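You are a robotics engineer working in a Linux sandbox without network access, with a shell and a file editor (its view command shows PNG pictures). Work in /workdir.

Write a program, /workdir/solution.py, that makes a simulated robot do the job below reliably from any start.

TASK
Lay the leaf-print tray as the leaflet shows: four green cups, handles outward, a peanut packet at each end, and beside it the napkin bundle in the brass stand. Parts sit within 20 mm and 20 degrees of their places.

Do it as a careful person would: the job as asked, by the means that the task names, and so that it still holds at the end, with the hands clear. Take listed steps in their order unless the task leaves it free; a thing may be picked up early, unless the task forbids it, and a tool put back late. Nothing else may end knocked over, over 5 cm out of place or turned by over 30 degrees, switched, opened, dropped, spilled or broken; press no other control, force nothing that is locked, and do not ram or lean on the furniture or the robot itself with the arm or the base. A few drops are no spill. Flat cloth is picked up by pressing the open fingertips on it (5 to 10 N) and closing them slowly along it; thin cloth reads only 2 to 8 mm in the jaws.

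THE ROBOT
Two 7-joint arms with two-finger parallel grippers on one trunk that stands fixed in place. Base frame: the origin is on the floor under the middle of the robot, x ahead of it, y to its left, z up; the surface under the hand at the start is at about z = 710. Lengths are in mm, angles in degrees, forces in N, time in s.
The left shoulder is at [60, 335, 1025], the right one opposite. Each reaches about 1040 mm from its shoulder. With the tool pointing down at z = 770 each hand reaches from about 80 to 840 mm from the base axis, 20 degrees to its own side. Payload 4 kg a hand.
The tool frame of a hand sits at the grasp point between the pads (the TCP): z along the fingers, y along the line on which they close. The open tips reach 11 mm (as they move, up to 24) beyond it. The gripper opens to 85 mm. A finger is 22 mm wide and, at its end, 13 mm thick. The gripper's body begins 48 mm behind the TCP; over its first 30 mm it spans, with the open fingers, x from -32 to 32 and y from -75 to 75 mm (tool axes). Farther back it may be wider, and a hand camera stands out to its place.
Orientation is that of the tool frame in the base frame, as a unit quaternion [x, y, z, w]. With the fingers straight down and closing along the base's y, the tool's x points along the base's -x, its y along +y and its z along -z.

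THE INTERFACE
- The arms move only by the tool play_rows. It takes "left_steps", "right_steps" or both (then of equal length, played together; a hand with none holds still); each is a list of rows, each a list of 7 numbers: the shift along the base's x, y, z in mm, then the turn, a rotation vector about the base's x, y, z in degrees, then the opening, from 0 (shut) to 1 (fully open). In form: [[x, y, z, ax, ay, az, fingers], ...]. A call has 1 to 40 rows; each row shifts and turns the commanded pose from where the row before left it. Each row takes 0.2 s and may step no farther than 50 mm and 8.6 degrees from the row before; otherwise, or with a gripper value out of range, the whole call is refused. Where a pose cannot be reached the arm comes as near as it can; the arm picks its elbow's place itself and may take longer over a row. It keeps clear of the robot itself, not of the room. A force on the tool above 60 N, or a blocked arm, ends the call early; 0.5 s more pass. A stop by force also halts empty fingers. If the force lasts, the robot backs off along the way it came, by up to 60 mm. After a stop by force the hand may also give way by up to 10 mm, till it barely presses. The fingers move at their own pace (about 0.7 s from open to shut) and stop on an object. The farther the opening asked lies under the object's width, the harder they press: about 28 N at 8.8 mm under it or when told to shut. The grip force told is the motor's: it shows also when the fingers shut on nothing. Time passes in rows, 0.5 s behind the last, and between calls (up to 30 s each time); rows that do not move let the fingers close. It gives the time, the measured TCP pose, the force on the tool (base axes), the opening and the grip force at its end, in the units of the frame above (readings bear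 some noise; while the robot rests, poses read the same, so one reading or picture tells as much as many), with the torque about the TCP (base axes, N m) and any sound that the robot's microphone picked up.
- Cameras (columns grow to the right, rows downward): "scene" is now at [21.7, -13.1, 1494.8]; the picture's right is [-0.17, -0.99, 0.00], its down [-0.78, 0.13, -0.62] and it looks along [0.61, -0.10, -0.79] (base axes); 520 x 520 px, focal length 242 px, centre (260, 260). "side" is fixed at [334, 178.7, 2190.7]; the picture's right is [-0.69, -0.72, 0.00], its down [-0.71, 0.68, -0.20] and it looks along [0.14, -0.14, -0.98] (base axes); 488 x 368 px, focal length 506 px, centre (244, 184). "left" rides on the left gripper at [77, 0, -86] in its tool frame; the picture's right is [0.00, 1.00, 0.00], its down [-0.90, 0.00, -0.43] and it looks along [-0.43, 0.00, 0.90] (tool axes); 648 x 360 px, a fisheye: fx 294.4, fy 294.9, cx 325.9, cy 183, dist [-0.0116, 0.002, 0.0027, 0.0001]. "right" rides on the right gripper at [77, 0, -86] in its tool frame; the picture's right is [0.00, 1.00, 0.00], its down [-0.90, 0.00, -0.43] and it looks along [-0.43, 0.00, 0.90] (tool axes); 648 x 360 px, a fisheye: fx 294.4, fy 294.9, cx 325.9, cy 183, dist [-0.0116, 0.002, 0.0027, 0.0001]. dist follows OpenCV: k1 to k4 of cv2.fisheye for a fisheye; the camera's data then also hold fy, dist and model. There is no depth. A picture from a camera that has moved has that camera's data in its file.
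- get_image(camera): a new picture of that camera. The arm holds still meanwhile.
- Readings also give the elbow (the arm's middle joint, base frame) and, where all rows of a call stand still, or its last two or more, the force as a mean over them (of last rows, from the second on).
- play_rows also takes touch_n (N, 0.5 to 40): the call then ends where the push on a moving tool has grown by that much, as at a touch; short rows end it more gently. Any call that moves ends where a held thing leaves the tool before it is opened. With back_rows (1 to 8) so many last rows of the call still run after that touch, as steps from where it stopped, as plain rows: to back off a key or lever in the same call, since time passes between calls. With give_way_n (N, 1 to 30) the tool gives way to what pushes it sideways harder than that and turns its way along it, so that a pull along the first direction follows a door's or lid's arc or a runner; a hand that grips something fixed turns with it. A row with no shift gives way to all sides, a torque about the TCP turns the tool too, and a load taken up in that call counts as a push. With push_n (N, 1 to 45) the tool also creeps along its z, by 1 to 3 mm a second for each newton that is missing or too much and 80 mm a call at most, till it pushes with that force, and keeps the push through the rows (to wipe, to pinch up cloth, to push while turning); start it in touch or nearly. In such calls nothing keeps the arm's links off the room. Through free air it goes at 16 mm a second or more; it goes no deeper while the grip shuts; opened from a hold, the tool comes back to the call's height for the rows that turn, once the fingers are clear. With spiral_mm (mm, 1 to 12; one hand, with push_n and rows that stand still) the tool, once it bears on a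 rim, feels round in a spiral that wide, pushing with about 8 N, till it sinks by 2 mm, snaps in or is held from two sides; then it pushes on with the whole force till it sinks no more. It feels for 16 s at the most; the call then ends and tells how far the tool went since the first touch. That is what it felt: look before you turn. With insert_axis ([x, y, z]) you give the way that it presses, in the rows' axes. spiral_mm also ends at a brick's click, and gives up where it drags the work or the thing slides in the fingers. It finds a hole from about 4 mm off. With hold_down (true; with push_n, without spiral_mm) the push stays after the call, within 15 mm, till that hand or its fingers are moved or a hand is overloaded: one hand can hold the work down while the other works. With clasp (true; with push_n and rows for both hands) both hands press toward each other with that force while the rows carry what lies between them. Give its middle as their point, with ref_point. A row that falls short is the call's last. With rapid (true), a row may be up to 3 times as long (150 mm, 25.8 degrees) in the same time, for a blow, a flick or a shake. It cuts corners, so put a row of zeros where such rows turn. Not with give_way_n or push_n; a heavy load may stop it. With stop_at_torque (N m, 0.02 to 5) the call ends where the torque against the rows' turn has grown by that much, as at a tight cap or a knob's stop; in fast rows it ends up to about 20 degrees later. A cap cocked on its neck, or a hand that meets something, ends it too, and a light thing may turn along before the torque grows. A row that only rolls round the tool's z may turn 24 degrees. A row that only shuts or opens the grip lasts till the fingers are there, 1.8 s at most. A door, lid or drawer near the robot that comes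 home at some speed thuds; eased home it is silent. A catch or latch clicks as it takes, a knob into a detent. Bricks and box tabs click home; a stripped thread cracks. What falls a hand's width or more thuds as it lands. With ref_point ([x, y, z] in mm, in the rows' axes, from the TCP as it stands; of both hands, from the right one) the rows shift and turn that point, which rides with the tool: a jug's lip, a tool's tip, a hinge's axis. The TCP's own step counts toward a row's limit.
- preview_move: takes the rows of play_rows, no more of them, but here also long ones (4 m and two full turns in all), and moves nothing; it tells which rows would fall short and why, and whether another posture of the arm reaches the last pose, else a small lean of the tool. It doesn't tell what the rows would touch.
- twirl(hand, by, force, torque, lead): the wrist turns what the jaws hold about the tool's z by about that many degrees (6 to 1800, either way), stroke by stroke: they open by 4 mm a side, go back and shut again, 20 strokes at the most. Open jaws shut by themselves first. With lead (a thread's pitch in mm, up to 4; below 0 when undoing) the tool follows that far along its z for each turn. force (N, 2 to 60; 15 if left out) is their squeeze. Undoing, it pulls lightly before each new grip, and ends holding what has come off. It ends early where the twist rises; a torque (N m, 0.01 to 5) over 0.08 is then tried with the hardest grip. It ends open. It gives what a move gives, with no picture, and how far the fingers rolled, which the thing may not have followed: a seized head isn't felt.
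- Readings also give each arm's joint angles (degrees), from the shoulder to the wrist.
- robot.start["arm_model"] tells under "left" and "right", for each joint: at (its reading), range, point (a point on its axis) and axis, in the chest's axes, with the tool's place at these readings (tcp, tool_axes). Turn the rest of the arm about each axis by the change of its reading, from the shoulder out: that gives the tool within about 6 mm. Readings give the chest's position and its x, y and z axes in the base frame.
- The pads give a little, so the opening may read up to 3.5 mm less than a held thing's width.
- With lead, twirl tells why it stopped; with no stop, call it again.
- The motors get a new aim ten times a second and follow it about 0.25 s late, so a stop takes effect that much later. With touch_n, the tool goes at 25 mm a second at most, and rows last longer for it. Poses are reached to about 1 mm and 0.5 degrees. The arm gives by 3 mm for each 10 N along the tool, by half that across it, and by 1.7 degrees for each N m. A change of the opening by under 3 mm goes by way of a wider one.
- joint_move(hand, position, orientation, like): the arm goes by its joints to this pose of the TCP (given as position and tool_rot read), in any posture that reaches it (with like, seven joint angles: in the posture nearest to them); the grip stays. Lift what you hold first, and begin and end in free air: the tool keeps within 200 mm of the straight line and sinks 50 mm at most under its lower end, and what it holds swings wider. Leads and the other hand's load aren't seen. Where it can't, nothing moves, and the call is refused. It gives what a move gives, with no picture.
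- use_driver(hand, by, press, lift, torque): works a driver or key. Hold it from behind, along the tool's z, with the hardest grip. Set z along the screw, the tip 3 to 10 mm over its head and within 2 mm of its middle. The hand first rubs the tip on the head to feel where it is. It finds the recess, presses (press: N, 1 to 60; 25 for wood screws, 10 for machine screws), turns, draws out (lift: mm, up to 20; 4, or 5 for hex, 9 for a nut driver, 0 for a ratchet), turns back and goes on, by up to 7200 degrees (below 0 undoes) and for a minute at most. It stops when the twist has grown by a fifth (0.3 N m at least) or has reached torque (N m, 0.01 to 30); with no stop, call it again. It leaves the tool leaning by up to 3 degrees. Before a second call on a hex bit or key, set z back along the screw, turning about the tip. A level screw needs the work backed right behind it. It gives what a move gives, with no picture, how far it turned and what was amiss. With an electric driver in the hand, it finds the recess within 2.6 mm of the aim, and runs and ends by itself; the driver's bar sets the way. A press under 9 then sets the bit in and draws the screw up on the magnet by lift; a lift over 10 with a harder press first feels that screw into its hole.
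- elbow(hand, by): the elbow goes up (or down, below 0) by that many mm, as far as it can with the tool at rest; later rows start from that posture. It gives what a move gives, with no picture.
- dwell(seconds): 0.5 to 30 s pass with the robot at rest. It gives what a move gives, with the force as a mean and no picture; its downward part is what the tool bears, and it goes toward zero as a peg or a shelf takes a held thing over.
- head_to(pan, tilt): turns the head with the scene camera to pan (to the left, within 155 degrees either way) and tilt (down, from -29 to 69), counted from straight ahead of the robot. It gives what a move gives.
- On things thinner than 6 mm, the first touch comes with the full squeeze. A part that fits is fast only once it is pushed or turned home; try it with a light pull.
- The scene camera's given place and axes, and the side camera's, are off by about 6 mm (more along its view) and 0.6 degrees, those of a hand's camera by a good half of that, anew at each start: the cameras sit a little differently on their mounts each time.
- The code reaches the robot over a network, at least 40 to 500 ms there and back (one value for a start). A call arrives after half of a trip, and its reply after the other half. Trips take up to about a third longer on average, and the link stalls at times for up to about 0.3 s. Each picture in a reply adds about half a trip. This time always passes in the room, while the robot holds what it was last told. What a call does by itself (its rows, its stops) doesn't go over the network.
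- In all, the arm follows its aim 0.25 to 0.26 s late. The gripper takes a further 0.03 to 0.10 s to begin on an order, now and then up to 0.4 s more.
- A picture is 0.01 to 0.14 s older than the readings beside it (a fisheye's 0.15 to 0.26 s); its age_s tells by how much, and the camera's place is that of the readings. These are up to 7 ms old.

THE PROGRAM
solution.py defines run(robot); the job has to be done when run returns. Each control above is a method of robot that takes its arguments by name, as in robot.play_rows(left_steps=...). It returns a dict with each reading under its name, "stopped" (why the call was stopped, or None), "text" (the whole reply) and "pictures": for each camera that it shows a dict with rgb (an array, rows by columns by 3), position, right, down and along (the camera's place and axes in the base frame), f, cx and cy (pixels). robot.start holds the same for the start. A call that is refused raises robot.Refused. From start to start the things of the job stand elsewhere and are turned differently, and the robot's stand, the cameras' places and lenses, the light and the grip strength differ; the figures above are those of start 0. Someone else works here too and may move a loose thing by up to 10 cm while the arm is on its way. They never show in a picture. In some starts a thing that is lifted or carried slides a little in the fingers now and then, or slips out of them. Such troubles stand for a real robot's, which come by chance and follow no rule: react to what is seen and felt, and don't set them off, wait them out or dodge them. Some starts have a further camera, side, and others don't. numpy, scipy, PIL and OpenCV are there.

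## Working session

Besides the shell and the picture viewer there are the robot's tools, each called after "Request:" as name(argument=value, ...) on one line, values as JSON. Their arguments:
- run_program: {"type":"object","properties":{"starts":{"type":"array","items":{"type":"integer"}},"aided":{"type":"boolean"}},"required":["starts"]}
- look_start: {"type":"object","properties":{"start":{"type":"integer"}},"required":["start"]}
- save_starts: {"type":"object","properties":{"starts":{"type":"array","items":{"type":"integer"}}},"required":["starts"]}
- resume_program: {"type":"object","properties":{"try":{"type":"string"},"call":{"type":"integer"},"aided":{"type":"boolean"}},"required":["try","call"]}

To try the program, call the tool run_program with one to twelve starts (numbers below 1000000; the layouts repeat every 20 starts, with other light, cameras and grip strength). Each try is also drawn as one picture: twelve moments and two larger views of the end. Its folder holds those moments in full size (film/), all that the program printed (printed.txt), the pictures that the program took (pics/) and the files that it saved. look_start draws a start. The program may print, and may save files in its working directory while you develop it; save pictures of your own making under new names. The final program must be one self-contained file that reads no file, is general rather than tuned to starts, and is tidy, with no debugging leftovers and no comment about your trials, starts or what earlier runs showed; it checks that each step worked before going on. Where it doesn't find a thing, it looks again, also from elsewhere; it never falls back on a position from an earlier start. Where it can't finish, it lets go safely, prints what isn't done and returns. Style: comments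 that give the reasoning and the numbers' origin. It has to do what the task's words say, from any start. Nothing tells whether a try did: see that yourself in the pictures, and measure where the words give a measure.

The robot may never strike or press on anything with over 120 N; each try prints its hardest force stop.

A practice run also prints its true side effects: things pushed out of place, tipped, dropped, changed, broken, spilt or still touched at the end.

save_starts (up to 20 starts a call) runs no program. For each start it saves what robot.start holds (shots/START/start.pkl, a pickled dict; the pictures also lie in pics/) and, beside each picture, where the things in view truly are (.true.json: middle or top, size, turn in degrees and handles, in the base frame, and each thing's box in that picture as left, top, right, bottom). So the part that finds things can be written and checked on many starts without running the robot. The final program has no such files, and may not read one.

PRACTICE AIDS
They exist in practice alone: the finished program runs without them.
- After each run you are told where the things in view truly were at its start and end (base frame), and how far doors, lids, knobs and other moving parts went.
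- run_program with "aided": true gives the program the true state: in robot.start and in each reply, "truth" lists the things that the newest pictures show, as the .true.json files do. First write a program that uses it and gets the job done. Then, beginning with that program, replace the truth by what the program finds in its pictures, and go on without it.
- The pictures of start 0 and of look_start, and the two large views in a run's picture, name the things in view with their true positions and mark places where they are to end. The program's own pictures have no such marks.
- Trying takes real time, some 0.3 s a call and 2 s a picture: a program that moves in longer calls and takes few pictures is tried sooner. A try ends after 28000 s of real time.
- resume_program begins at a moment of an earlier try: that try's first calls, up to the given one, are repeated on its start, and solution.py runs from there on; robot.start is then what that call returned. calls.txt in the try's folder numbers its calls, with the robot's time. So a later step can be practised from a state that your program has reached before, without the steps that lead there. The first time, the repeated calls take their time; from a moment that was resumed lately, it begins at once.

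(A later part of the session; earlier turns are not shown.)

```bash
cd /workdir; cat src/b_shapes.py src/d_arms.py
```

```text
# ----------------------------------------------------------------------------------------------
# The things. Sizes are measured on the things themselves. Each has its origin in the middle of
# its underside, z up.
# ----------------------------------------------------------------------------------------------

TABLE_Z = 710        # given with the robot; parts are set down by touch, so it need not be exact
BOARD_TOP = 8        # the board's thickness
TRAY_FLOOR = 3       # the tray's floor above its foot, which stands on a 1 mm placemat
RIM = 23             # over so much the tray's floor curves up to its edge, 14 mm higher

# Middle line of a cup's handle, a 6 mm tube on the cup's +x side.
HANDLE = np.array([(29, 0, 51), (35, 0, 52), (40, 0, 50), (44, 0, 46), (46, 0, 38), (45, 0, 30),
                   (41, 0, 24), (35, 0, 19), (28, 0, 17)], float)


def arch(y):
    """Edge of one of the stand's two plates: half an ellipse on the 3 mm base."""
    a = np.radians(np.arange(0, 181, 12))
    return np.c_[66 * np.cos(a), np.full(len(a), y), 3 + 65 * np.sin(a)]


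def rounded(half_x, half_y, radius, z):
    ring = circle(radius, z)
    return ring + np.sign(ring + 1e-6) * (half_x - radius, half_y - radius, 0)


# How a thing looks: convex patches (colour, corner points, normal if it shows from one side only).
# Later patches cover earlier ones.
LOOKS = {
    'cup': [('green', np.r_[circle(26, 3), circle(27.5, 58)], None),
            ('white', circle(29.8, 63), Z), ('white', circle(25, 0), -Z)],
    'packet': [('red', np.r_[grid((-57.5, 57.5), (-27, 27), (9.5,)),
                             grid((-36, 36), (-17, 17), (1, 18))], None),
               ('white', np.r_[grid((7, 42), (-26.5, 26.5), (10,)),
                               grid((7, 42), (-14, 14), (17,))], Z)],
    'stand': [('brass', grid((-66, 66), (-19, 19), (0, 3)), None),
              ('brass', np.r_[arch(-12), arch(-9.5)], None),
              ('brass', np.r_[arch(12), arch(9.5)], None)],
    'bundle': [('white', grid((-57.5, 57.5), (-7.5, 7.5), (0, 105)), None),
               ('green', grid((-14, 14), (-7.5, 7.5), (105,)), Z),
               ('green', grid((-14, 14), (7.5,), (0, 105)), Y),
               ('green', grid((-14, 14), (-7.5,), (0, 105)), -Y)],
    'tray': [('print', rounded(97.5, 172.5, 60, 14.5), None)],
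    'board': [('wood', grid((-95, 95), (-265, 265), (BOARD_TOP - 1.5,)), None)],
}
CORNERS = {kind: np.concatenate([p[1] for p in patches]) for kind, patches in LOOKS.items()}
MIDDLE = {kind: (p.min(0) + p.max(0)) / 2 for kind, p in CORNERS.items()}

FLAT = ('tray', 'board')

# The room a thing takes: boxes (lowest corner, highest corner, radius of the upright edges).
SOLIDS = {
    # A handle's direction is seen to some 5 degrees only, so its box is wider than the handle.
    'cup': [((-29, -29, 0), (29, 29, 63), 29), ((25, -8, 14), (51, 8, 57), 0)],
    'packet': [((-57.5, -27, 0), (57.5, 27, 19), 0)],
    'stand': [((-66, -19, 0), (66, 19, 3), 0)] + [
        ((-x, -12, 0), (x, 12, z), 0) for x, z in ((65, 26), (57, 46), (42, 60), (23, 68))],
    'bundle': [((-57.5, -7.5, 0), (57.5, 7.5, 105), 0)],
    # The rails on the board that hold the bundle.
    'board': [((-42, -2, 0), (42, 32, 34), 0)],
    # The hands have no business beyond the placemat's left end, where the 239 mm leaflet leans back
    # on its easel, nor among the tea things farther out on the right.
    'tray': [((x, 222, 0), (300, 650, z), 0) for x, z in ((0, 90), (50, 170), (95, 245))] + [
        ((-30, -800, 0), (400, -410, 130), 0)],
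}


def plan_distance(points, half, radius):
    """How far points lie outside a rounded rectangle about the origin, seen from above."""
    x, y = abs(points[..., 0]) - half[0] + radius, abs(points[..., 1]) - half[1] + radius
    return np.hypot(np.maximum(x, 0), np.maximum(y, 0)) + np.minimum(np.maximum(x, y), 0) - radius


def off_tray(tray, points):
    """How far points lie outside the tray's rim, seen from above."""
    return plan_distance(local(tray.T, points), (97.5, 172.5), 60)


class Thing:
    def __init__(self, kind, T, quality=0.0):
        self.kind, self.T, self.quality = kind, T, quality
        self.handle_known = False

    @property
    def middle(self):
        return apply(self.T, MIDDLE[self.kind])

    @property
    def corners(self):
        return apply(self.T, CORNERS[self.kind])

    def distance(self, points):
        """How far points lie outside the thing; negative inside it."""
        points, least = local(self.T, points), np.inf
        for low, high, radius in SOLIDS[self.kind]:
            p, half = points - np.add(low, high) / 2, np.subtract(high, low) / 2
            side, top = plan_distance(p, half, radius), abs(p[..., 2]) - half[2]
            least = np.minimum(least, np.hypot(np.maximum(side, 0), np.maximum(top, 0))
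                               + np.minimum(np.maximum(side, top), 0))
        return least

    def __repr__(self):
        x, y, z = self.T[:3, 3]
        return (f'{self.kind} at ({x:.0f}, {y:.0f}, {z:.0f}), turned {yaw_of(self.T):.0f}, '
                f'leaning {tilt_of(self.T):.0f}')


# ----------------------------------------------------------------------------------------------
# The hand's shape, in tool axes
# ----------------------------------------------------------------------------------------------

FULL_OPENING = 85
CAMERA = np.array([77., 0, -86])   # the hand camera's place
CAMERA_LEAN = 25.5                 # it looks back at the fingers by this angle


def tip_reach(opening):
    """How far the fingertips reach beyond the TCP: they swing on 57.5 mm links, from 11 to 24."""
    return math.sqrt(57.5 ** 2 - (opening / 2 - 5.5) ** 2) - 33


def finger_blocks(opening):
    """Convex blocks, each given by its corners, that hold the fingers and their links.

    The sizes come from touching a known edge with the hand at several openings. The first two
    blocks are the fingers themselves.
    """
    y, z = opening / 2, tip_reach(opening)
    link_z = -1.5 - 0.22 * opening - 0.0018 * opening ** 2
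    one = [grid((-11, 11), (y, y + 13), (z - 37, z)),                # the finger
           grid((-19, 19), (y + 1, y + 17), (z - 52, z - 37)),       # its knuckle
           np.stack([grid((-19, 19), (5, 21), (-80,)),               # the inner link
                     grid((-19, 19), (y + 1, y + 16), (z - 42,))], 1).reshape(-1, 3),
           grid((-6, 6), (y + 17, y + 37.5), (-93, link_z))]         # the outer link
    return [block * (1, side, 1) for block in one for side in (1, -1)]


BODY_BLOCKS = [grid((-32, 32), (-24, 24), (-62, -48)),      # palm
               grid((-32, 32), (-42, 42), (-82, -62)),
               grid((-54, 40), (-42, 42), (-142, -82)),     # motor
               grid((40, 98), (-22, 22), (-125, -80)),      # camera
               grid((40, 82), (-46, 46), (-165, -138)),     # its bracket
               grid((-42, 42), (-42, 42), (-300, -142))]    # wrist


def skin(block, spacing):
    """Points all over the faces of a block that is given by its eight corners."""
    corners = block.reshape(2, 2, 2, 3)
    sizes = [np.linalg.norm(np.diff(corners, axis=axis), axis=-1).max() for axis in range(3)]
    shares = grid(*(np.linspace(0, 1, math.ceil(size / spacing) + 1) for size in sizes))
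    shares = shares[(shares % 1 == 0).any(1)]
    weights = np.stack([1 - shares, shares], -1)
    return np.einsum('ni,nj,nk,ijkl->nl', weights[:, 0], weights[:, 1], weights[:, 2], corners)


@functools.cache
def hand_points(opening, with_fingers=True):
    """Points on a hand that is open by so much."""
    return np.concatenate([skin(block, 10) for block in finger_blocks(opening)[0 if with_fingers else 2:]]
                          + [skin(block, 20) for block in BODY_BLOCKS])


@functools.cache
def part_points(kind):
    """Points on a part."""
    points = [skin(grid(*zip(low, high)), 10) for low, high, radius in SOLIDS[kind] if not radius]
    points += [circle(radius, z) for low, high, radius in SOLIDS[kind] if radius
               for z in np.linspace(low[2], high[2], 5)]
    return np.concatenate(points)

# ----------------------------------------------------------------------------------------------
# The arms
# ----------------------------------------------------------------------------------------------

SIDES = {'left': 1, 'right': -1}
# Link lengths from the arm model: shoulder to elbow, elbow to wrist, wrist to TCP.
UPPER_ARM, FOREARM, HAND = 420.8, 314.4, 309.5
# The wrist can be 243 to 735 mm from the shoulder; the elbow is kept off both its ends.
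NEAR, FAR = 270, 722


def shoulder(hand):
    return np.array([60, 335 * SIDES[hand], 1025.0])


def pointing(bearing, pitch):
    """The tool's axes when it leans `pitch` from straight down toward `bearing`, camera on top."""
    return turn(bearing * Z) @ turn(-pitch * Y) @ np.diag([1., -1, -1])


def postures(hand, tools):
    """Joint angles with the elbow straight up, for an array of tool poses, and the arm's stretch.

    The wrist has two solutions; they come along the first axis, joint 6 positive, then negative.
    """
    to_wrist = tools[..., :3, 3] - HAND * tools[..., :3, 2] - shoulder(hand)
    stretch = np.linalg.norm(to_wrist, axis=-1)
    d = np.clip(stretch, UPPER_ARM - FOREARM + 1, UPPER_ARM + FOREARM - 1)
    bearing = np.arctan2(to_wrist[..., 1], to_wrist[..., 0])
    lift = (np.arccos(to_wrist[..., 2] / stretch)
            - np.arccos((UPPER_ARM ** 2 + d ** 2 - FOREARM ** 2) / (2 * UPPER_ARM * d)))
    bend = np.pi - np.arccos((UPPER_ARM ** 2 + FOREARM ** 2 - d ** 2) / (2 * UPPER_ARM * FOREARM))
    forearm = Rotation.from_euler('ZY', np.c_[bearing.ravel(), (lift + bend).ravel()]).as_matrix()
    m = np.swapaxes(forearm.reshape(d.shape + (3, 3)), -1, -2) @ tools[..., :3, :3] * (-1, -1, 1)
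    side, solutions = SIDES[hand], []
    for s in (1, -1):
        solutions.append(np.stack([
            -side * bearing, lift, 0 * lift, bend,
            side * np.arctan2(s * m[..., 1, 2], s * m[..., 0, 2]),
            s * np.arccos(np.clip(m[..., 2, 2], -1, 1)),
            side * np.arctan2(s * m[..., 2, 1], -s * m[..., 2, 0])], -1))
    return np.degrees(solutions), stretch


def strain(hand, paths):
    """How awkward paths of tool poses (path, step, 4, 4) are for an arm; infinite out of reach.

    Also returns the posture to begin each in. Along a path the wrist either keeps to one of its
    solutions or bends straight through from one to the other.
    """
    joints, stretch = postures(hand, paths)
    straight = np.where(abs(joints[0, ..., 4:5]) <= 90, joints[0], joints[1])
    joints = np.concatenate([joints, straight[None]])
    roll, bend, twist = joints[..., 4], joints[..., 5], joints[..., 6]
    swing = (abs(np.diff(roll)) + abs(np.diff(twist))).max(-1, initial=0)
    # Each ramp rises to 1 as a joint, or the arm's stretch, nears its end.
    cost = (ramp(np.maximum(abs(roll), abs(twist)), 110, 170).max(-1) + ramp(swing, 40, 120)
            + ramp(abs(bend), 90, 112).max(-1) + ramp(stretch, FAR - 30, FAR).max(-1)
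            + ramp(stretch, NEAR + 80, NEAR).max(-1) + 0.2 * abs(roll).mean(-1) / 90)
    # The wrist's joints end at 175, 117 and 175 degrees.
    limits = ((abs(roll) > 168) | (abs(bend) > 112) | (abs(twist) > 168) | (abs(joints[..., 0]) > 100)
              | (stretch < NEAR) | (stretch > FAR)).any(-1) | (swing > 170)
    cost[limits] = np.inf
    which = cost.argmin(0)
    return cost.min(0), joints[which, np.arange(len(paths)), 0]


def rows_between(a, b, opening, step):
    """Rows along the straight way from pose a to b, eased at both ends so that nothing swings."""
    shift, rotation = b[:3, 3] - a[:3, 3], turn_between(a, b)
    # A row may turn 8.6 degrees; slow rows turn slowly too.
    count = max(np.linalg.norm(shift) / step, np.linalg.norm(rotation) / min(7, step))
    shares = np.ones(max(1, math.ceil(count)))
    if step > 10:
        shares = np.r_[0.25, 0.6, shares[1:], 0.6, 0.25]
    return [[*map(float, shift * s), *map(float, rotation * s), opening / FULL_OPENING]
            for s in shares / shares.sum()]


class Arms:
    """Moves the arms and keeps their latest readings."""

    def __init__(self, robot):
        self.robot = robot
        self.readings = robot.start
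        self.opening = dict.fromkeys(SIDES, FULL_OPENING)   # as last ordered
        self.holding = False                                # only one hand works at a time

    def tool(self, hand):
        return pose(self.readings[hand + '_position'],
                    Rotation.from_quat(self.readings[hand + '_tool_rot']).as_matrix())

    def width(self, hand):
        return self.readings[hand + '_gripper_width']

    def play(self, hand, rows, **options):
        """Plays rows, 40 to a call. Returns why they were stopped, or None."""
        for first in range(0, len(rows), 40):
            self.readings = self.robot.play_rows(**{hand + '_steps': rows[first:first + 40]}, **options)
            if self.readings['stopped']:
                self.holding &= 'left the tool' not in self.readings['stopped']
                return self.readings['stopped']
        return None

    def still(self, hand, count):
        return [[0.0] * 6 + [self.opening[hand] / FULL_OPENING]] * count

    def go(self, hand, *way, step=35):
        """Moves straight from pose to pose and lets the arm settle. Returns why it stopped, or None."""
        rows = []
        for a, b in zip((self.tool(hand),) + way, way):
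            rows += rows_between(a, b, self.opening[hand], step)
        return self.play(hand, rows + self.still(hand, 2))

    def feel(self, hand, target, force, step):
        """Moves slowly toward a pose; stops at a touch. Returns why it stopped, or None."""
        rows = rows_between(self.tool(hand), target, self.opening[hand], step)
        return self.play(hand, rows, touch_n=force)

    def can_follow(self, hand, way):
        """Whether the arm, from its present posture, reaches every pose on a way."""
        rows = []
        for a, b in zip([self.tool(hand)] + way, way):
            rows.append([*map(float, b[:3, 3] - a[:3, 3]), *map(float, turn_between(a, b)), 1.0])
        return 'fall short' not in self.robot.preview_move(**{hand + '_steps': rows})['text']

    def swing(self, hand, target, posture=None):
        """Takes an empty hand to a pose in free air by its joints, in a known good posture."""
        if posture is None:
            posture = strain(hand, target[None, None])[1][0]
        try:
            self.readings = self.robot.joint_move(
                hand=hand, position=target[:3, 3].tolist(), like=posture.tolist(),
                orientation=Rotation.from_matrix(target[:3, :3]).as_quat().tolist())
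        except self.robot.Refused:
            return False
        return not self.readings['stopped']

    def set_fingers(self, hand, opening):
        self.opening[hand] = float(np.clip(opening, 0, FULL_OPENING))
        return self.play(hand, self.still(hand, 3))
```

```bash
cd /workdir; cat src/c_vision.py
```

```text
# ----------------------------------------------------------------------------------------------
# Seeing
# ----------------------------------------------------------------------------------------------

SEEN = 0.37          # a thing's outline matches by 0.45 to 0.8 where it is, by under 0.3 elsewhere
STILL_SEEN = 0.22    # a weaker match will do for a thing that shows where it is known to be
SEARCHED = (420, 600)   # half the depth and width of the area in which things are sought
HANDLE_SEEN = 0.15   # a handle in view scores 0.2 to 0.7


def white_of(rgb):
    """The placemat's colour, as the reference for white: it is the largest pale area in view."""
    pixels = rgb.reshape(-1, 3)
    paleness = pixels.min(1)
    return np.median(pixels[paleness >= np.percentile(paleness, 96)], 0) + 1.0


def colour_maps(rgb):
    """How well each pixel fits each colour, 0 to 1.

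    The limits lie between the colours as measured on the things, against the placemat's white.
    As (log red/green, log blue/green): table (0.42, -0.66), board (0.31, -0.44), china and paper
    (0.1, -0.15), green glaze (-0.2, -0.5), packet (1.1, -0.3). Brass differs from wood in its hue
    (0 red, 1 yellow): wood stays under 0.55, and brass is over 0.6 unless it is very deep in colour.
    """
    smooth = cv2.GaussianBlur(rgb, (0, 0), 0.7) + 0.005
    (r, g, blue), log = np.moveaxis(smooth, 2, 0), np.log(smooth)
    a, b, light = log[..., 0] - log[..., 1], log[..., 2] - log[..., 1], log.max(2)
    red = ramp(a, 0.6, 0.8) * ramp(b, -0.75, -0.55) * ramp(light, -1.1, -0.8)
    hue, depth = (g - blue) / np.maximum(r - blue, 0.001), 1 - blue / r
    brass = (ramp(hue + 0.15 * ramp(depth, 0.75, 1), 0.54, 0.62) * ramp(hue, 1.05, 0.95)
             * ramp(depth, 0.25, 0.4))
    return {
        'white': ramp(b - a, -0.58, -0.42) * ramp(a, -0.2, -0.1) * ramp(light, -1.9, -1.5),
        'green': ramp(a + 0.4 * b, -0.04, -0.14) * ramp(a, 0.14, 0.04) * ramp(light, -2.5, -2.1),
        'glaze': ramp(a + 0.4 * b, -0.1, -0.25) * ramp(a, 0.02, -0.15) * ramp(log[..., 1], -1.5, -0.7),
        'red': red,
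        'brass': brass,
        'wood': ramp(a, 0.1, 0.2) * ramp(light, -1.0, -0.5) * (1 - red) * (1 - brass),
        'print': 1 - ramp(b, -0.16, -0.08) * ramp(light, -0.9, -0.6),
    }


class View:
    """A hand camera's picture, with its colours and its fisheye geometry."""

    def __init__(self, picture, white, mount_error, tool, opening):
        self.picture = picture
        self.centre = np.array([picture['cx'], picture['cy']])
        self.focal = np.array([picture['f'], picture['fy']])
        self.mount(mount_error)
        self.rgb = (picture['rgb'] / white).astype(np.float32)
        self.colours = colour_maps(self.rgb)
        # The lens shows nothing beyond 325 px from the centre, and the fingers hide their part.
        self.clear = np.zeros(self.rgb.shape[:2], np.uint8)
        cv2.circle(self.clear, tuple(self.centre.astype(int)), 312, 1, -1)
        self.clear[[0, 1, -2, -1]] = 0
        palm_and_links = [grid((-16, 16), (-30, 30), (-70, -48))] + [
            grid((-9, 9), (60 * side, 75 * side), (-93, -33)) for side in (1, -1)]
        for block in finger_blocks(opening) + palm_and_links:
            self.blot(self.clear, apply(tool, block), 5)

    def mount(self, error):
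        """Places the camera, given its mount's error: shift and turn in its own axes."""
        axes = np.array([self.picture[k] for k in ('right', 'down', 'along')]).T
        self.origin = self.picture['position'] + axes @ error[:3]
        self.axes = axes @ turn(error[3:])

    def distortion(self, angle):
        return np.polyval([*self.picture['dist'][::-1], 1], angle ** 2)

    def project(self, points):
        p = (points - self.origin) @ self.axes
        off = np.hypot(p[..., 0], p[..., 1]) + 1e-9
        angle = np.arctan2(off, p[..., 2])
        return self.centre + self.focal * p[..., :2] * (angle * self.distortion(angle) / off)[..., None]

    def rays(self, pixels):
        q = (pixels - self.centre) / self.focal
        off = angle = np.linalg.norm(q, axis=-1, keepdims=True) + 1e-9
        for _ in range(5):
            angle = off / self.distortion(angle)
        return np.concatenate([q / off * np.sin(angle), np.cos(angle)], -1) @ self.axes.T

    def blot(self, mask, points, margin):
        hull = cv2.convexHull(np.clip(self.project(points), -2000, 2000).round().astype(np.int32))
        cv2.fillConvexPoly(mask, hull, 0)
        cv2.polylines(mask, [hull], True, 0, 2 * margin)

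    def clear_for(self, thing, others):
        """Where `thing` can show: the clear part of the picture less what stands before it."""
        mask = self.clear.copy()
        distance = np.linalg.norm(thing.middle - self.origin)
        for other in others:
            nearer = np.linalg.norm(other.middle - self.origin) < distance
            itself = other.kind == thing.kind and np.linalg.norm(other.middle - thing.middle) < 25
            if not itself and other.kind not in FLAT and (nearer or thing.kind in FLAT):
                self.blot(mask, other.corners, 2)
            elif (thing.kind, other.kind) == ('bundle', 'stand') and other.distance(thing.middle) < 0:
                # In the stand, the bundle is behind the plate on the camera's side.
                self.blot(mask, apply(other.T, arch(math.copysign(12, local(other.T, self.origin)[1]))), 2)
        return mask


def sample(image, pixels):
    """The image's values at a two-dimensional array of pixel places; 0 outside it."""
    return cv2.remap(image, pixels.astype(np.float32), None, cv2.INTER_LINEAR)


def plan_points(centre, half, step, z):
    """A level grid of points about `centre`; its rows run along x, its columns along y."""
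    x, y = (c + np.arange(-h, h + 1, step) for c, h in zip(centre, half))
    return np.stack(np.broadcast_arrays(x[:, None], y[None], z), -1).astype(float)


def calibrate(views, tray):
    """The error of a camera's mount, from the tray's print seen with the hand turned differently.

    The pictures are laid onto the tray's floor, where corners of the print are easy to follow from
    one to the next. The mount is right when all rays to a corner meet in one point. Returns None
    if too few corners are found.
    """
    level = TABLE_Z + 1 + TRAY_FLOOR
    floor = plan_points(tray.T[:2, 3], (130, 210), 1, level)
    plans = []
    for view in views:
        grey = np.log(sample(view.rgb[..., 1], view.project(floor)) + 0.05)
        detail = cv2.GaussianBlur(grey, (0, 0), 1) - cv2.GaussianBlur(grey, (0, 0), 6)
        plans.append(np.clip(128 + 110 * detail, 0, 255).astype(np.uint8))
    corners = cv2.goodFeaturesToTrack(plans[0], 500, 0.03, 6)
    if corners is None:
        return None
    pixels, seen = [], []
    for view, plan in zip(views, plans):
        there, found, _ = cv2.calcOpticalFlowPyrLK(plans[0], plan, corners, None, maxLevel=2)
        back = cv2.calcOpticalFlowPyrLK(plan, plans[0], there, None, maxLevel=2)[0]
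        pixels.append(view.project(floor[0, 0] + there[:, 0, 1:] * X + there[:, 0, :1] * Y))
        # A corner counts if following it back leads home, if it has moved no farther than the
        # mount's error can explain (15 mm), and if it is clear of the fingers.
        seen.append((found[:, 0] > 0) & (np.linalg.norm(back - corners, axis=2)[:, 0] < 0.3)
                    & (np.linalg.norm(there - corners, axis=2)[:, 0] < 15)
                    & (sample(cv2.erode(view.clear, np.ones((15, 15))), pixels[-1][None])[0] > 0))
    keep = np.sum(seen, 0) >= 3
    if keep.sum() < 30:
        return None
    pixels, seen = np.array(pixels)[:, keep], np.array(seen)[:, keep]
    places = floor[0, 0] + corners[keep, 0, 1:] * X + corners[keep, 0, :1] * Y
    on_floor = off_tray(tray, places) < -30

    def misses(error):
        for view in views:
            view.mount(error)
        rays = np.array([view.rays(p) for view, p in zip(views, pixels)])
        across = (np.eye(3) - rays[..., None] * rays[..., None, :]) * seen[..., None, None]
        pulls = sum(m @ view.origin for m, view in zip(across, views))
        points = (np.linalg.pinv(across.sum(0)) @ pulls[..., None])[..., 0]
        miss = np.array([view.project(points) for view in views]) - pixels
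        # Rays alone tell little about a shift along the view; the floor's known height does. The
        # last terms say that the error is about as small as stated: 3 mm and 0.3 degrees.
        return np.r_[miss[seen].ravel(), 0.1 * (points[on_floor, 2] - level), error[:3] / 10, error[3:]]

    error = least_squares(misses, np.zeros(6), loss='cauchy', f_scale=0.3).x
    misses(error)
    return error


def outlines(thing, view):
    """Yields the outline of each patch as the camera sees it: colour, points, outward normals."""
    ahead = unit(unit(thing.corners - view.origin).sum(0))
    side = unit(np.cross(ahead, (0.6, 0.8, 0)))
    axes = np.array([side, np.cross(ahead, side), ahead]).T
    distance = np.linalg.norm(thing.middle - view.origin)

    def flat(points):
        p = (points - view.origin) @ axes
        return (p[:, :2] / np.maximum(p[:, 2:], 1) * distance).astype(np.float32)

    shown = []
    for colour, corners, normal in LOOKS[thing.kind]:
        corners = apply(thing.T, corners)
        if normal is None or thing.T[:3, :3] @ normal @ unit(view.origin - corners.mean(0)) > 0.12:
            hull = corners[cv2.convexHull(flat(corners), returnPoints=False)[:, 0]]
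            # Each edge spans a plane with the camera; the patch lies on one side of all of them.
            normals = unit(np.cross(hull - view.origin, np.roll(hull, -1, 0) - hull))
            normals *= np.sign(normals @ (view.origin - hull.mean(0)))[:, None]
            shown.append((colour, hull, normals))
    for i, (colour, hull, normals) in enumerate(shown):
        edges = np.roll(hull, -1, 0) - hull
        lengths = np.linalg.norm(np.roll(flat(hull), -1, 0) - flat(hull), axis=1) + 1e-6
        ends = np.cumsum(lengths)
        at = np.linspace(0, ends[-1], int(np.clip(ends[-1] / 3, 12, 200)), endpoint=False)
        edge = np.searchsorted(ends, at)
        points = hull[edge] + edges[edge] * (1 - (ends[edge] - at) / lengths[edge])[:, None]
        free = np.ones(len(points), bool)
        for j, (other_colour, _, planes) in enumerate(shown):
            if j > i or (j < i and other_colour == colour):
                free &= ((points - view.origin) @ planes.T).max(1) > 1
        if free.any():
            yield colour, points[free], normals[edge][free]


def edges_near(view, mask, colour, points, normals, reach):
    """Colour edges on short lines across an outline: their offsets in px and their strengths.

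    An edge counts if the patch's colour lies inside it, and more so if it does not lie outside.
    """
    start = view.project(points)
    per_mm = view.project(points + normals) - start
    scale = np.linalg.norm(per_mm, axis=1)
    steps = np.arange(-reach - 2, reach + 3)
    line = start[:, None] + (per_mm / scale[:, None])[:, None] * steps[:, None]
    rgb, fits, clear = (sample(image, line) for image in (view.rgb, view.colours[colour], mask))
    change = np.linalg.norm(rgb[:, 2:] - rgb[:, :-2], axis=2)
    before, here, after = change[:, :-2], change[:, 1:-1], change[:, 2:]
    offsets = steps[2:-2] + np.clip((after - before) / (2 * (2 * here - before - after) + 1e-6), -1, 1)
    contrast = np.tanh(here / (0.25 * np.linalg.norm(rgb[:, 2:-2], axis=2) + 0.03))
    strengths = (contrast * (here >= before) * (here > after) * clear[:, 2:-2]
                 * fits[:, :-4] * (1 - 0.75 * fits[:, 4:]))
    return offsets, strengths, scale, clear[:, reach + 2] > 0


def match(thing, view, mask):
    """The share of the outline that can show in this view, and the share of that which does."""
    found, shows = [np.zeros(0)], [np.zeros(0, bool)]
    for colour, points, normals in outlines(thing, view):
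        offsets, strengths, scale, clear = edges_near(view, mask, colour, points, normals, 6)
        slack = 1 + scale[:, None]   # a pixel for the picture and a millimetre for the model
        found.append((strengths * np.exp(-0.5 * (offsets / slack) ** 2)).max(1))
        shows.append(clear)
    found, shows = np.concatenate(found), np.concatenate(shows)
    return shows.sum() / max(len(shows), 1), found[shows].sum() / max(shows.sum(), 1)


def fit(thing, views, others, doubt, search=8, axes=np.eye(3)):
    """Moves a thing's model until its outlines lie on the colour edges of the views.

    `doubt` says how far the first guess may be off: along and about the given axes. The edges are
    sought within `search` mm at first and then ever nearer, so that the pose is found from afar
    but ends up resting on the right edges alone. Returns a new Thing, with its match as quality.
    """
    in_sight = [view for view in views if sample(view.clear, view.project(thing.corners)[None]).any()]
    views = in_sight or views[:1]
    masks = [view.clear_for(thing, others) for view in views]
    now = Thing(thing.kind, thing.T)
    axes = np.kron(np.eye(2), axes)
    stiffness = axes @ np.diag(6 / np.square(doubt)) @ axes.T   # 6: neighbouring edge points err together
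    for width in np.geomspace(search, 1.0, 8):
        middle = now.middle
        normal_matrix = stiffness.copy()
        pull = stiffness @ np.r_[thing.middle - middle, turn_between(now.T, thing.T)]
        for view, mask in zip(views, masks):
            pixels = max(width * view.focal[0] / np.linalg.norm(middle - view.origin), 1.2)
            for colour, points, normals in outlines(now, view):
                offsets, strengths, scale, _ = edges_near(view, mask, colour, points, normals,
                                                          int(2.5 * pixels) + 1)
                odds = strengths ** 2 * np.exp(-0.5 * (offsets / pixels) ** 2)
                total = odds.sum(1)
                miss = (odds * offsets).sum(1) / (total + 1e-9) / scale
                weight = total / (total + 0.15) * np.minimum(scale, 1.5) ** 2 / width
                rates = np.c_[normals, np.radians(np.cross(points - middle, normals))]
                normal_matrix += rates.T @ (rates * weight[:, None])
                pull += rates.T @ (miss * weight)
        step = np.linalg.solve(normal_matrix, pull)
        now.T = pose(middle + step[:3], turn(step[3:])) @ shifted(now.T, -middle)
    shares, matches = np.array([match(now, view, mask) for view, mask in zip(views, masks)]).T
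    # Too little in view is no evidence: it takes a third of an outline at least.
    now.quality = shares @ matches / max(shares.sum(), 0.35)
    return now


def handle_scores(cup, views, others, angles):
    """The evidence that a bar of green glaze stands out from a cup, for each of several turns of it."""
    turns = cup.T[:3, :3] @ turn(angles[:, None] * Z)
    points = cup.T[:3, 3] + HANDLE[1:-1] @ turns.transpose(0, 2, 1)
    along = unit(HANDLE[2:] - HANDLE[:-2]) @ turns.transpose(0, 2, 1)
    score, shown = np.zeros(len(angles)), np.zeros(len(angles))
    for view in views:
        sight = unit(view.origin - points)
        way = local(cup.T, points + sight * np.arange(4, 90, 4)[:, None, None, None])
        hidden = ((np.hypot(way[..., 0], way[..., 1]) < 30) & (way[..., 2] < 64)).any(0)
        across, sideways = np.cross(along, sight), turns[:, None, :, 1]
        across = unit(across + 0.3 * sideways * np.sign((across * sideways).sum(2, keepdims=True)))
        pixels = view.project(points)
        glaze = sample(view.colours['glaze'], pixels)
        # A tube's width to either side there should be no glaze. The handle's top tells most; its
        # foot is in the cup's shadow.
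        flanks = [sample(view.colours['glaze'], view.project(points + side * across)) for side in (-6, 6)]
        weight = ~hidden * sample(view.clear_for(cup, others), pixels) * (np.arange(7, 0, -1) / 4)
        weight *= np.linalg.norm(view.project(points + across) - pixels, axis=2)   # near views tell more
        bar = glaze - 0.5 * np.maximum(*flanks) - 0.3 * np.minimum(*flanks)
        score += (weight * (bar - 0.3 * (1 - sample(view.colours['green'], pixels)))).mean(1)
        shown += weight.mean(1)
    return score / (shown + 0.5)


def find_handle(cup, views, others):
    """Turns a cup about its axis to where its handle shows. A known one stays unless it is seen elsewhere."""
    angles = np.arange(-180, 180, 3.0)
    score = handle_scores(cup, views, others, angles)
    score = (np.roll(score, 1) + 2 * score + np.roll(score, -1)) / 4
    best = np.argmax(score + 0.25 * cup.handle_known * np.exp(-(angles / 25) ** 2))
    if score[best] > HANDLE_SEEN or not cup.handle_known:
        cup.T = cup.T @ pose(rotation=turn(angles[best] * Z))
        cup.handle_known = score[best] > HANDLE_SEEN


def refine(guess, views, others, may_lean=False):
    """Fits a rough guess. A thing is taken to stand level unless it fits better leaning.

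    Stray edges can fake a lean, so it has to fit clearly better unless a lean is to be expected.
    """
    level = (10, 10, 3, 0.01, 0.01, 10)   # the doubt of a guess: a few stencil cells, and no lean
    if guess.kind in FLAT:
        return fit(fit(guess, views, others, (30, 30, 1, 0.01, 0.01, 8), 20), views, others, level)
    thing = guess
    for _ in range(2):
        thing = fit(thing, views, others, (10, 10, 5, 12, 12, 15))
        if thing.quality < SEEN / 2:
            return thing
    # A free fit may stray onto the edges of the tray's print, so the guess has a second chance.
    standing = max((fit(Thing(guess.kind, upright(T)), views, others, level, 5) for T in (thing.T, guess.T)),
                   key=lambda fitted: fitted.quality)
    leans = tilt_of(thing.T) > 5 and standing.quality < (1 if may_lean else 0.85) * thing.quality
    return thing if leans else standing


def plan_of(views, colours, points):
    """Each of some colours as the views show it on a level grid of points."""
    pixels = [view.project(points) for view in views]
    clear = [sample(view.clear, p) for view, p in zip(views, pixels)]
    return {colour: sum(sample(view.colours[colour], p) * c for view, p, c in zip(views, pixels, clear))
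            / np.maximum(sum(clear), 1).astype(np.float32) for colour in colours}


def peaks(score, least, apart):
    """The cells in which a score is highest, best first and so many cells apart."""
    score = score.copy()
    while score.max() > least:
        i, j = np.unravel_index(score.argmax(), score.shape)
        yield i, j
        cv2.circle(score, (int(j), int(i)), apart, 0, -1)


def guesses(kind, views, centre, raised=0):
    """Likely poses of an upright thing, on the board's level or `raised` above it, best first.

    The pictures are laid onto the level of the thing's top and searched with a stencil of it.
    """
    step = 8 if kind in FLAT else 3
    corners, middle = CORNERS[kind], MIDDLE[kind]
    foot = TABLE_Z + raised + (0 if kind in FLAT else BOARD_TOP - 2)
    height = middle[2] if kind == 'stand' else corners[:, 2].max()   # the stand has no top to speak of
    points = plan_points(centre, SEARCHED, step, foot + height)
    patches = [(colour, c - middle) for colour, c, normal in LOOKS[kind] if normal is None or normal[2] > 0]
    plans = plan_of(views, [colour for colour, _ in patches], points)
    half = int(np.linalg.norm((corners - middle)[:, :2], axis=1).max() / step) + 4
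    yaws = [0] if kind == 'cup' else range(-90, 90, 5) if kind in FLAT else range(-180, 180, 12)
    scores = []
    for yaw in yaws:
        labels = np.zeros((2 * half + 1, 2 * half + 1), np.uint8)
        for colour, c in patches:
            cells = (c @ turn(yaw * Z).T)[:, 1::-1] / step + half
            cv2.fillConvexPoly(labels, cv2.convexHull(cells.round().astype(np.int32)),
                               1 + list(plans).index(colour))
        score = 0
        for label in np.unique(labels)[1:]:
            inside = labels == label
            outside = (cv2.dilate(inside.astype(np.uint8), np.ones((7, 7))) > 0) & ~inside
            stencil = inside / inside.sum() - 0.7 * outside / outside.sum()
            score = score + cv2.filter2D(list(plans.values())[label - 1], -1, stencil)
        if kind == 'cup':   # its green wall shows beside its white mouth
            score *= ramp(cv2.filter2D(plans['green'], -1, outside / outside.sum()), -0.02, 0.08)
        scores.append(score)
    for cell in peaks(np.max(scores, 0), 0.12, 30 // step):
        spin = turn(yaws[np.argmax([score[cell] for score in scores])] * Z)
        yield Thing(kind, pose((*(points[cell] - spin @ middle)[:2], foot), spin))


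def lying_cups(views, centre, known):
    """Likely poses of cups that lie on their side, where glaze shows that belongs to no known thing.

    From above such a cup is a green square, so every direction is tried on the outlines.
    """
    points = plan_points(centre, SEARCHED, 3, TABLE_Z + 34)   # the height of a lying cup's axis
    glaze = cv2.blur(plan_of(views, ['glaze'], points)['glaze'], (15, 15))
    for thing in known:
        glaze[thing.distance(points) < 18] = 0
    for cell in peaks(glaze, 0.3, 20):
        poses = [pose(points[cell], turn(yaw * Z) @ turn(90 * X)) @ pose(-MIDDLE['cup'])
                 for yaw in range(0, 360, 30)]
        fits = [fit(Thing('cup', T), views, known, (10, 10, 5, 12, 12, 15), 12) for T in poses]
        yield max(fits, key=lambda cup: cup.quality)
```

```bash
cd /workdir; awk 'length > 110 {print FILENAME": "FNR": "length}' src/*.py; cat dev/ed.py; cat dev/lg2.sh; bash dev/lg2.sh runs/034_start9 | cut -c1-220 | tail -90
```

```text
def sub(f,a,b):
    s=open(f).read(); assert s.count(a)==1,(f,s.count(a),a); open(f,'w').write(s.replace(a,b))
def cut(f,a,b,new):
    s=open(f).read(); i=s.index(a); j=s.index(b,i) if b else len(s); open(f,'w').write(s[:i]+new+s[j:])
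A,B,C,D,E,F=['src/'+n+'.py' for n in 'a_head b_shapes c_vision d_arms e_plan f_job'.split()]; W='dev/wrap.py'
#!/bin/bash
# packet-recovery part of an experiment's log
awk '/CASE/{on=0; if($0~/True/)print} /SABOTAGE/{on=1} on' $1/log.txt | grep -v "lowered True\|  grip \|  held \|recognise\|failed pick\|SABOT\|bundle\|stand" | grep -v "]      \(cup\|board\|packet\)" | awk '/]      tray/{k=$5 $6 $7; if(k==p)next; p=k} {print}' | grep -v "touch \[" | sed 's/, turned/ t/; s/, leaning/ l/; s/  */ /g; s/packet at //; s/\. / /g; s/\.\]/]/g; s/ yaw [-0-9]* tip/ tip/; s/truetilt/tt/; s/^\[[0-9]* /[/' | cut -c1-${W:-140}
[p62] CASE True 29
[p62] SETBACK no hold of the packet
[p67] tray at (713, -69, 711) t 1 l 0 q0.45 err [-0.4 1.7 -0.6] yaw 0 tt 0
[p67] MOVE (656, -175, 718) t 5 l 11 -> [ 714.7 -183.3 733.7] tip 21 | right pitch 47 tcp [-59.4 0 22.6] cost 4.5 room [13.3 6.4] 15s
[p68] close (656, -175, 718) t 5 l 11 q0.58 err [-1.1 1.1 0.7] yaw -1 tt 10
[p69] CASE True 76
[p69] SETBACK no hold of the packet
[p74] MOVE (671, 48, 717) t 3 l 8 -> [710.8 44.6 728 ] tip 15 | right pitch 52 tcp [-59.4 0 25.6] cost 5.0 room [12.8 6.9] 12s
[p75] close (671, 48, 717) t 3 l 8 q0.63 err [-0.8 1.3 0.4] yaw 1 tt 6
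[p75] deeper True
[p76] CASE True 27
[p76] SETBACK no hold of the packet
[p81] tray at (713, -70, 711) t 1 l 0 q0.46 err [-0.8 1.4 0.5] yaw -0 tt 0
[p81] MOVE (672, 43, 717) t 0 l 7 -> [711.8 44.4 728 ] tip 15 | right pitch 45 tcp [-56.5 0 27 ] cost 5.5 room [9 6.8] 14s
[p82] close (672, 43, 717) t 0 l 7 q0.59 err [-0.6 1.1 0.3] yaw 0 tt 5
[p82] deeper False
[p82] SETBACK no hold of the packet
[p87] tray at (723, -79, 711) t 5 l 0 q0.48 err [-1.2 1.7 0.8] yaw -1 tt 0
[p96] MOVE cup at (688, -128, 736) t -124 l 70 -> [ 476.3 -175.4 752.1] tip 86 | right pitch 21 tcp [ 4.2 15.7 31.5] cost 2.0 room [ 9.1 73 
[p97] close cup at (688, -128, 736) t -175 l 70 q0.50 err [-1 3.8 -6.9] yaw -47 tt 73
[p97] SETBACK the cup has moved
[p102] tray at (723, -79, 712) t 5 l 0 q0.47 err [-0.9 1.8 1.3] yaw -1 tt 0
[p113] tray at (723, -79, 711) t 5 l 0 q0.47 err [-0.9 2 0.2] yaw -1 tt 0
[p113] MOVE cup at (688, -128, 736) t -124 l 70 -> [ 477.8 -100.5 752.1] tip 86 | right pitch 21 tcp [ 4.2 15.7 31.5] cost 2.2 room [ 8.9 81
[p114] close cup at (688, -128, 736) t -127 l 70 q0.49 err [-0.8 -0.2 0.3] yaw 1 tt 73
[p116] close cup at (478, -100, 752) t -94 l 86 q0.52 err [-0.6 0.4 9.7] yaw -30 tt 84
[p116] MOVE cup at (478, -100, 752) t -94 l 86 -> [ 449.1 -191.2 718.9] tip 0 | left pitch 54 tcp [-1.3 1.3 61.9] cost 1.5 room [26.6 99 ] 4
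[p121] close cup at (471, -101, 752) t -97 l 86 q0.27 err [-7.6 0.5 9.2] yaw -33 tt 84
[p123] close cup at (445, -201, 718) t -73 l 0 q0.96 err [-1.1 0.4 -0.5] yaw 0 tt 0
[p123] MOVE cup at (678, -44, 714) t 169 l 0 -> [455.5 123.8 719 ] tip 0 | right pitch 12 tcp [-0.7 -0.7 54.6] cost 0.1 room [10.3 74.1] 11s
[p124] close cup at (678, -44, 714) t 169 l 0 q0.54 err [-2.3 -0.1 -0.5] yaw -2 tt 0
[p126] close cup at (459, 125, 718) t -177 l 0 q0.74 err [-0.4 -0.4 -0.5] yaw 2 tt 0
[p126] MOVE cup at (785, -98, 740) t 69 l 82 -> [451.2 -86.2 719 ] tip 0 | right pitch 13 tcp [-2.4 -2.4 59.8] cost 3.2 room [7 9.4] 2s
[p127] close cup at (785, -98, 740) t 66 l 82 q0.66 err [-0.9 2 3.2] yaw 27 tt 84
[p129] close cup at (451, -86, 718) t -54 l 0 q0.61 err [-0.9 0.7 -0.5] yaw 5 tt 0
[p129] MOVE cup at (751, -27, 739) t 28 l 83 -> [388.8 -53.6 752.1] tip 86 | right pitch 25 tcp [ -0 -16.3 31.5] cost 1.0 room [12.2 22.5] 2
[p130] close cup at (751, -27, 739) t 22 l 83 q0.45 err [0.1 0.6 3 ] yaw -28 tt 85
[p132] close cup at (387, -45, 752) t 167 l 86 q0.50 err [-2.3 8.3 8.1] yaw 44 tt 84
[p132] MOVE cup at (387, -45, 752) t 167 l 86 -> [ 358.5 -219.3 718.9] tip 0 | left pitch 54 tcp [ 2.1 1.2 55.2] cost 1.3 room [21.8 13.6] 1
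[p133] close cup at (380, -52, 752) t 169 l 86 q0.40 err [-8.4 0.8 8 ] yaw 46 tt 84
[p133] SETBACK the cup has moved
[p138] REFUSED joint_move it found no way there; nothing moved
[p138] REFUSED joint_move it found no way there; nothing moved
[p139] REFUSED joint_move it found no way there; nothing moved
[p139] REFUSED joint_move it found no way there; nothing moved
[p141] MOVE cup at (390, -53, 741) t 24 l 83 -> [ 358.5 -219.2 718.7] tip 0 | left pitch 50 tcp [ 1.8 0.5 61.9] cost 1.5 room [24.4 37.6] 0s
[p142] close cup at (390, -53, 741) t 24 l 83 q0.67 err [ 7.2 -5.3 15.9] yaw -99 tt 84
[p144] close cup at (360, -214, 718) t -74 l 0 q0.94 err [-0.3 -0.9 -0.5] yaw -0 tt 0
[p144] MOVE cup at (451, -86, 718) t -54 l 0 -> [760.8 -35.7 714 ] tip 0 | right pitch 24 tcp [ 1.8 0.5 54.9] cost 0.4 room [38.1 35.6] 1s
[p145] close cup at (451, -86, 718) t -57 l 0 q0.96 err [-1.3 0.4 -0.5] yaw 2 tt 0
[p147] close cup at (761, -36, 714) t -0 l 0 q0.72 err [-1.2 -0.8 -0.5] yaw 2 tt 0
[p147] MOVE cup at (445, -201, 718) t -73 l 0 -> [ 768.6 -113.3 714 ] tip 0 | right pitch 12 tcp [ 0.7 0.7 54.6] cost 1.0 room [19.7 11.8] 0
[p148] close cup at (445, -201, 718) t -73 l 0 q0.76 err [-1.1 0.4 -0.5] yaw 0 tt 0
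[p150] close cup at (769, -113, 714) t 3 l 0 q0.60 err [ 0.6 1.1 -0.5] yaw -3 tt 0
[p150] MOVE cup at (459, 125, 718) t -180 l 0 -> [677.2 -44.1 714 ] tip 0 | right pitch 12 tcp [-0.8 -0.5 54.6] cost 0.0 room [66.4 21 ] 0s
[p151] close cup at (459, 125, 718) t -177 l 0 q0.74 err [-0.4 -0.4 -0.5] yaw 2 tt 0
[p151] stop play_rows row 8 (right hand): the held thing left the tool [458.3 125.8 809.3] [ 0.7 -0.1 0.5]
[p151] SETBACK no hold of the cup
[p156] tray at (722, -79, 711) t 6 l 0 q0.46 err [-0.9 2.1 -0.3] yaw -0 tt 0
[p156] MOVE cup at (461, 127, 718) t -174 l 0 -> [676.6 -44.2 714 ] tip 0 | right pitch 12 tcp [-0.7 -0.7 54.6] cost 0.0 room [83.4 17.6] 0s
[p157] close cup at (461, 127, 718) t -171 l 0 q0.75 err [-0.5 0.1 -0.5] yaw 3 tt 0
[p159] close cup at (677, -44, 714) t -177 l 0 q0.59 err [-1.4 -0.6 -0.5] yaw 1 tt 0
[p159] MOVE cup at (360, -214, 718) t -74 l 0 -> [ 684.1 -121.8 714 ] tip 0 | right pitch 0 tcp [ 0 0 54.5] cost 0.4 room [99 10] 0s
[p160] close cup at (360, -214, 718) t -74 l 0 q0.71 err [-0.3 -0.9 -0.5] yaw -0 tt 0
[p162] close cup at (684, -122, 714) t -177 l 0 q0.57 err [-1.9 1.7 -0.5] yaw -3 tt 0
[p167] tray at (724, -79, 711) t 5 l 0 q0.49 err [-0.8 2.3 -0 ] yaw -1 tt 0
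[p179] stop play_rows row 12 (right hand): the held thing left the tool [ 556.6 -163.6 916.6] [-0.3 -0.4 0.2]
[p179] text heard: thud
[p192] MOVE (674, -186, 719) t 7 l 11 -> [ 734.6 -192.4 733.7] tip 21 | right pitch 47 tcp [-59.4 0 22.6] cost 4.5 room [11.1 5.8] 12s
[p193] close (674, -186, 719) t 7 l 11 q0.57 err [-2.6 0.1 0.9] yaw -1 tt 10
[p195] close (738, -190, 714) t 8 l 0 q0.74 err [-0.4 0.5 -0.5] yaw -0 tt 0
[p195] MOVE (663, 43, 718) t 13 l 11 -> [713.5 34.6 733.7] tip 21 | left pitch 50 tcp [-59.4 0 25.6] cost 6.6 room [8.7 6.9] 6s
[p196] close (663, 43, 718) t 13 l 11 q0.63 err [-1.8 0.4 0.5] yaw -0 tt 10
[p196] deeper True
[p196] SETBACK no hold of the packet
[p201] tray at (725, -78, 711) t 5 l 0 q0.49 err [-0.3 2.5 -0.1] yaw -0 tt 0
[p201] MOVE (674, 44, 717) t 4 l 10 -> [715.1 36.1 733.7] tip 21 | left pitch 44 tcp [-56.5 0 27 ] cost 6.7 room [10.1 6.6] 6s
[p202] close (674, 44, 717) t 4 l 10 q0.64 err [-0.6 1.1 0.5] yaw 0 tt 8
[p202] deeper True
[p202] SETBACK no hold of the packet
[p207] tray at (726, -78, 712) t 5 l 0 q0.48 err [-0.4 2.5 0.2] yaw -0 tt 0
[p207] MOVE (694, 42, 716) t -10 l 7 -> [716.4 36.1 733.7] tip 21 | right pitch 48 tcp [-32.5 0 27 ] cost 4.3 room [10.2 9.9] 1s
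[p208] close (694, 42, 716) t -10 l 7 q0.63 err [-1.7 0.8 0.9] yaw -0 tt 4
[p208] deeper False
[p208] SETBACK the packet was stopped on its way
[p213] tray at (726, -80, 712) t 5 l 0 q0.47 err [-0.7 2.4 0 ] yaw -0 tt 0
[p213] MOVE (698, 39, 716) t -15 l 6 -> [716.7 34 728.7] tip 21 | right pitch 41 tcp [-29.4 0 28 ] cost 4.4 room [8.6 7.2] 1s
[p214] close (698, 39, 716) t -15 l 6 q0.66 err [-2 0.9 1 ] yaw -1 tt 5
[p214] deeper True
[p216] close (716, 32, 714) t 1 l 0 q0.67 err [-1.5 0.3 -0.5] yaw -0 tt 0
```

```bash
cd /workdir; cat dev/chk.py; cat dev/wrap_light.py; ls runs | tail -20
```

```text
# usage: lines "start  c x y yaw (x4)  p x y yaw (x2)  s x y yaw  b x y yaw"
import sys,math,numpy as np
TR={12:(762,-172),13:(912,-22),14:(862,-122),15:(862,-72),16:(912,-122),17:(862,-72),18:(762,-72),19:(862,-172),5:(912,-72),8:(862,-122),3:(812,-172),9:(712,-72)}
a=math.radians(1.5); R=np.array([[math.cos(a),-math.sin(a)],[math.sin(a),math.cos(a)]])
for l in sys.stdin:
    v=list(map(float,l.split())); st=int(v[0]); P=np.array(v[1:]).reshape(-1,3)
    t=np.array(TR.get(st%20) or (round((P[:4,0].mean()-12)/50)*50+12,round((P[:4,1].mean()+22)/50)*50-22),float)
    G=[[(49,39,0),(49,-39,0),(-49,39,180),(-49,-39,180)]]*4+[[(0,112,-90),(0,-112,-90)]]*2+[[(0,-264,0)]]*2
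    out=[]
    for i,(p,g) in enumerate(zip(P,G)):
        d,y=min((np.linalg.norm(p[:2]-t-R@q[:2]),abs((p[2]-1.5-q[2]+(180 if i<4 else 90))%(360 if i<4 else 180)-(180 if i<4 else 90))) for q in map(np.array,g)); out.append((d,y))
    print(st,t,'worst %.1f mm %.0f deg'%tuple(np.max(out,0)),' '.join('%.0f'%d for d,_ in out))

# ---- development wrapper: logs and records, changes nothing
import pickle, time, traceback
np.set_printoptions(precision=1, suppress=True, linewidth=200)
NAMES={'green cup':'cup','peanut packet':'packet','brass napkin stand':'stand','napkin bundle':'bundle','leaf-print serving tray':'tray','snack board':'board'}
SHOTS=[]; LOG=open('log.txt','w'); JOB=[]
def log(*a): print(f"[{JOB[0].arms.readings['clock']:.0f} p{len(SHOTS)-1}]",*a,file=LOG,flush=True)
def vs_truth(th, shots):
    c=[t for s in shots for t in (s['truth'] or []) if NAMES.get(t['name'])==th.kind and 'centre' in t]
    if not c: return ''
    bc=apply(th.T,{'cup':(10,0,31.5),'packet':(0,0,9.5),'stand':(0,0,34),'bundle':(0,0,52.5),'tray':(0,0,8.5),'board':(0,0,17)}[th.kind])
    t=min(c,key=lambda t:np.linalg.norm(bc-t['centre']))
    dy=wrap(yaw_of(th.T)-t.get('yaw',0)-(90 if th.kind in('packet','tray','board') else 0))
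    if th.kind in('stand','bundle','tray','board'): dy=wrap(2*dy)/2
    return f"err {bc-t['centre']} yaw {dy:.0f} truetilt {t.get('tilt')}"
class DevStop(BaseException): pass
class Spy:
    def __init__(s, r): s.r=r; s.start=r.start; s.Refused=r.Refused
    def __getattr__(s, n):
        f=getattr(s.r,n)
        def g(**k):
            try: out=f(**k)
            except s.Refused as e: log('REFUSED',n,str(e)[:200]); raise
            if n=='get_image':
                h=k['camera']; J=JOB[0]; t=J.arms.tool(h)
                SHOTS.append(dict(out['pictures'][h],hand=h,truth=out.get('truth'),tcp=(t[:3,3],t[:3,:3]),width=J.arms.width(h),things=[(x.kind,x.T.copy()) for x in J.scene.things]))
            elif n=='preview_move':
                if 'fall short' in out['text']: log('preview',out['text'][:300])
            elif out.get('stopped'):
                h='left' if 'left_steps' in k or k.get('hand')=='left' else 'right'
                log('   stop',n,out['stopped'].split('; the comm')[0].replace('the force on the tool changed by as much as was asked','touch')[11:110],np.array(out[h+'_position']),np.array(out[h+'_force']))
            if n not in('get_image','preview_move'):
                for l in out['text'].split('\n'):
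                    if 'sound' in l or 'heard' in l or 'short' in l: log('   text',l[:200])
            return out
        return g
def after(cls,name,fn):
    old=getattr(cls,name)
    def new(self,*a,**k):
        t0=time.process_time()
        try: out=old(self,*a,**k)
        except Setback as e: log('   failed',name,f'q{LASTQ[0]:.2f}'); raise
        fn(self,out,time.process_time()-t0,*a); return out
    setattr(cls,name,new)
def _rec(J,out,dt,views):
    log('recognise',out,f'{dt:.0f}s',J.mount_error)
    for t in J.scene.things: log('    ',t,f'q{t.quality:.2f}',vs_truth(t,SHOTS[-len(views):]))
after(Job,'recognise',_rec)
def _mv(J,m,dt,*a):
    if m:
        tool=m.start@m.grasp
        log(f'MOVE {m.part} -> {m.goal[:3,3]} yaw {yaw_of(m.goal):.0f} tip {tilt_of(m.goal):.0f} | {m.hand} pitch {180-tilt_of(tool):.0f} tcp {m.grasp[:3,3]} cost {m.cost:.1f} room {J.scene.hand_room(m.part,np.array([tool,m.goal@m.grasp]))} {dt:.0f}s'+(' SLIDE' if m.slides else ''))
after(Job,'next_move',_mv)
_fit=fit; LASTQ=[0]
def fit(*a,**k):
    r=_fit(*a,**k); LASTQ[0]=r.quality; return r
after(Job,'locate',lambda J,o,dt,p,v,d: log('   close',p,f'q{LASTQ[0]:.2f}',vs_truth(p,SHOTS[-1:])))
after(Job,'pick',lambda J,o,dt,m: log('   grip',J.arms.width(m.hand),np.array(J.arms.readings[m.hand+'_force']),J.arms.readings[m.hand+'_moment']))
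after(Job,'lower',lambda J,o,dt,m: log('   lowered',o,round(J.arms.tool(m.hand)[2,3]-(m.goal@m.grasp)[2,3],1)))
def _sur(J,o,dt,v,pl,p):
    if J.arms.holding: log('   held',p,vs_truth(p,SHOTS[-1:]))
after(Job,'check_surroundings',_sur)
_make=Job.make; BAD=[]
def make(J,m):
    if len(BAD)>=MAXBAD or J.arms.readings['clock']>MAXCLOCK: raise DevStop('dev stop')
    try: _make(J,m)
    except Setback as e: BAD.append(1); log('SETBACK',e); raise
Job.make=make
MAXBAD,MAXCLOCK=99,99999
_init=Job.__init__
def init(self,r): _init(self,r); JOB.append(self)
Job.__init__=init
_lt=Job.lay_tray
def _lay_tray(J):
    try: _lt(J)
    except Exception: print(traceback.format_exc()[-700:]); raise
Job.lay_tray=_lay_tray
_run=run
def run(robot):
    try: _run(Spy(robot))
    except DevStop: print('dev stop')
    except Exception: print(traceback.format_exc()[-500:])
    finally:
        J=JOB[0]
        print('clock',J.arms.readings['clock'],'pics',len(SHOTS))
030_start3
031_start0
031_start11
031_start14
031_start18
031_start3
031_start9
032_start11
032_start16
032_start18
032_start2
032_start3
032_start9
033_start3
034_start0
034_start16
034_start17
034_start2
034_start3
034_start9
```

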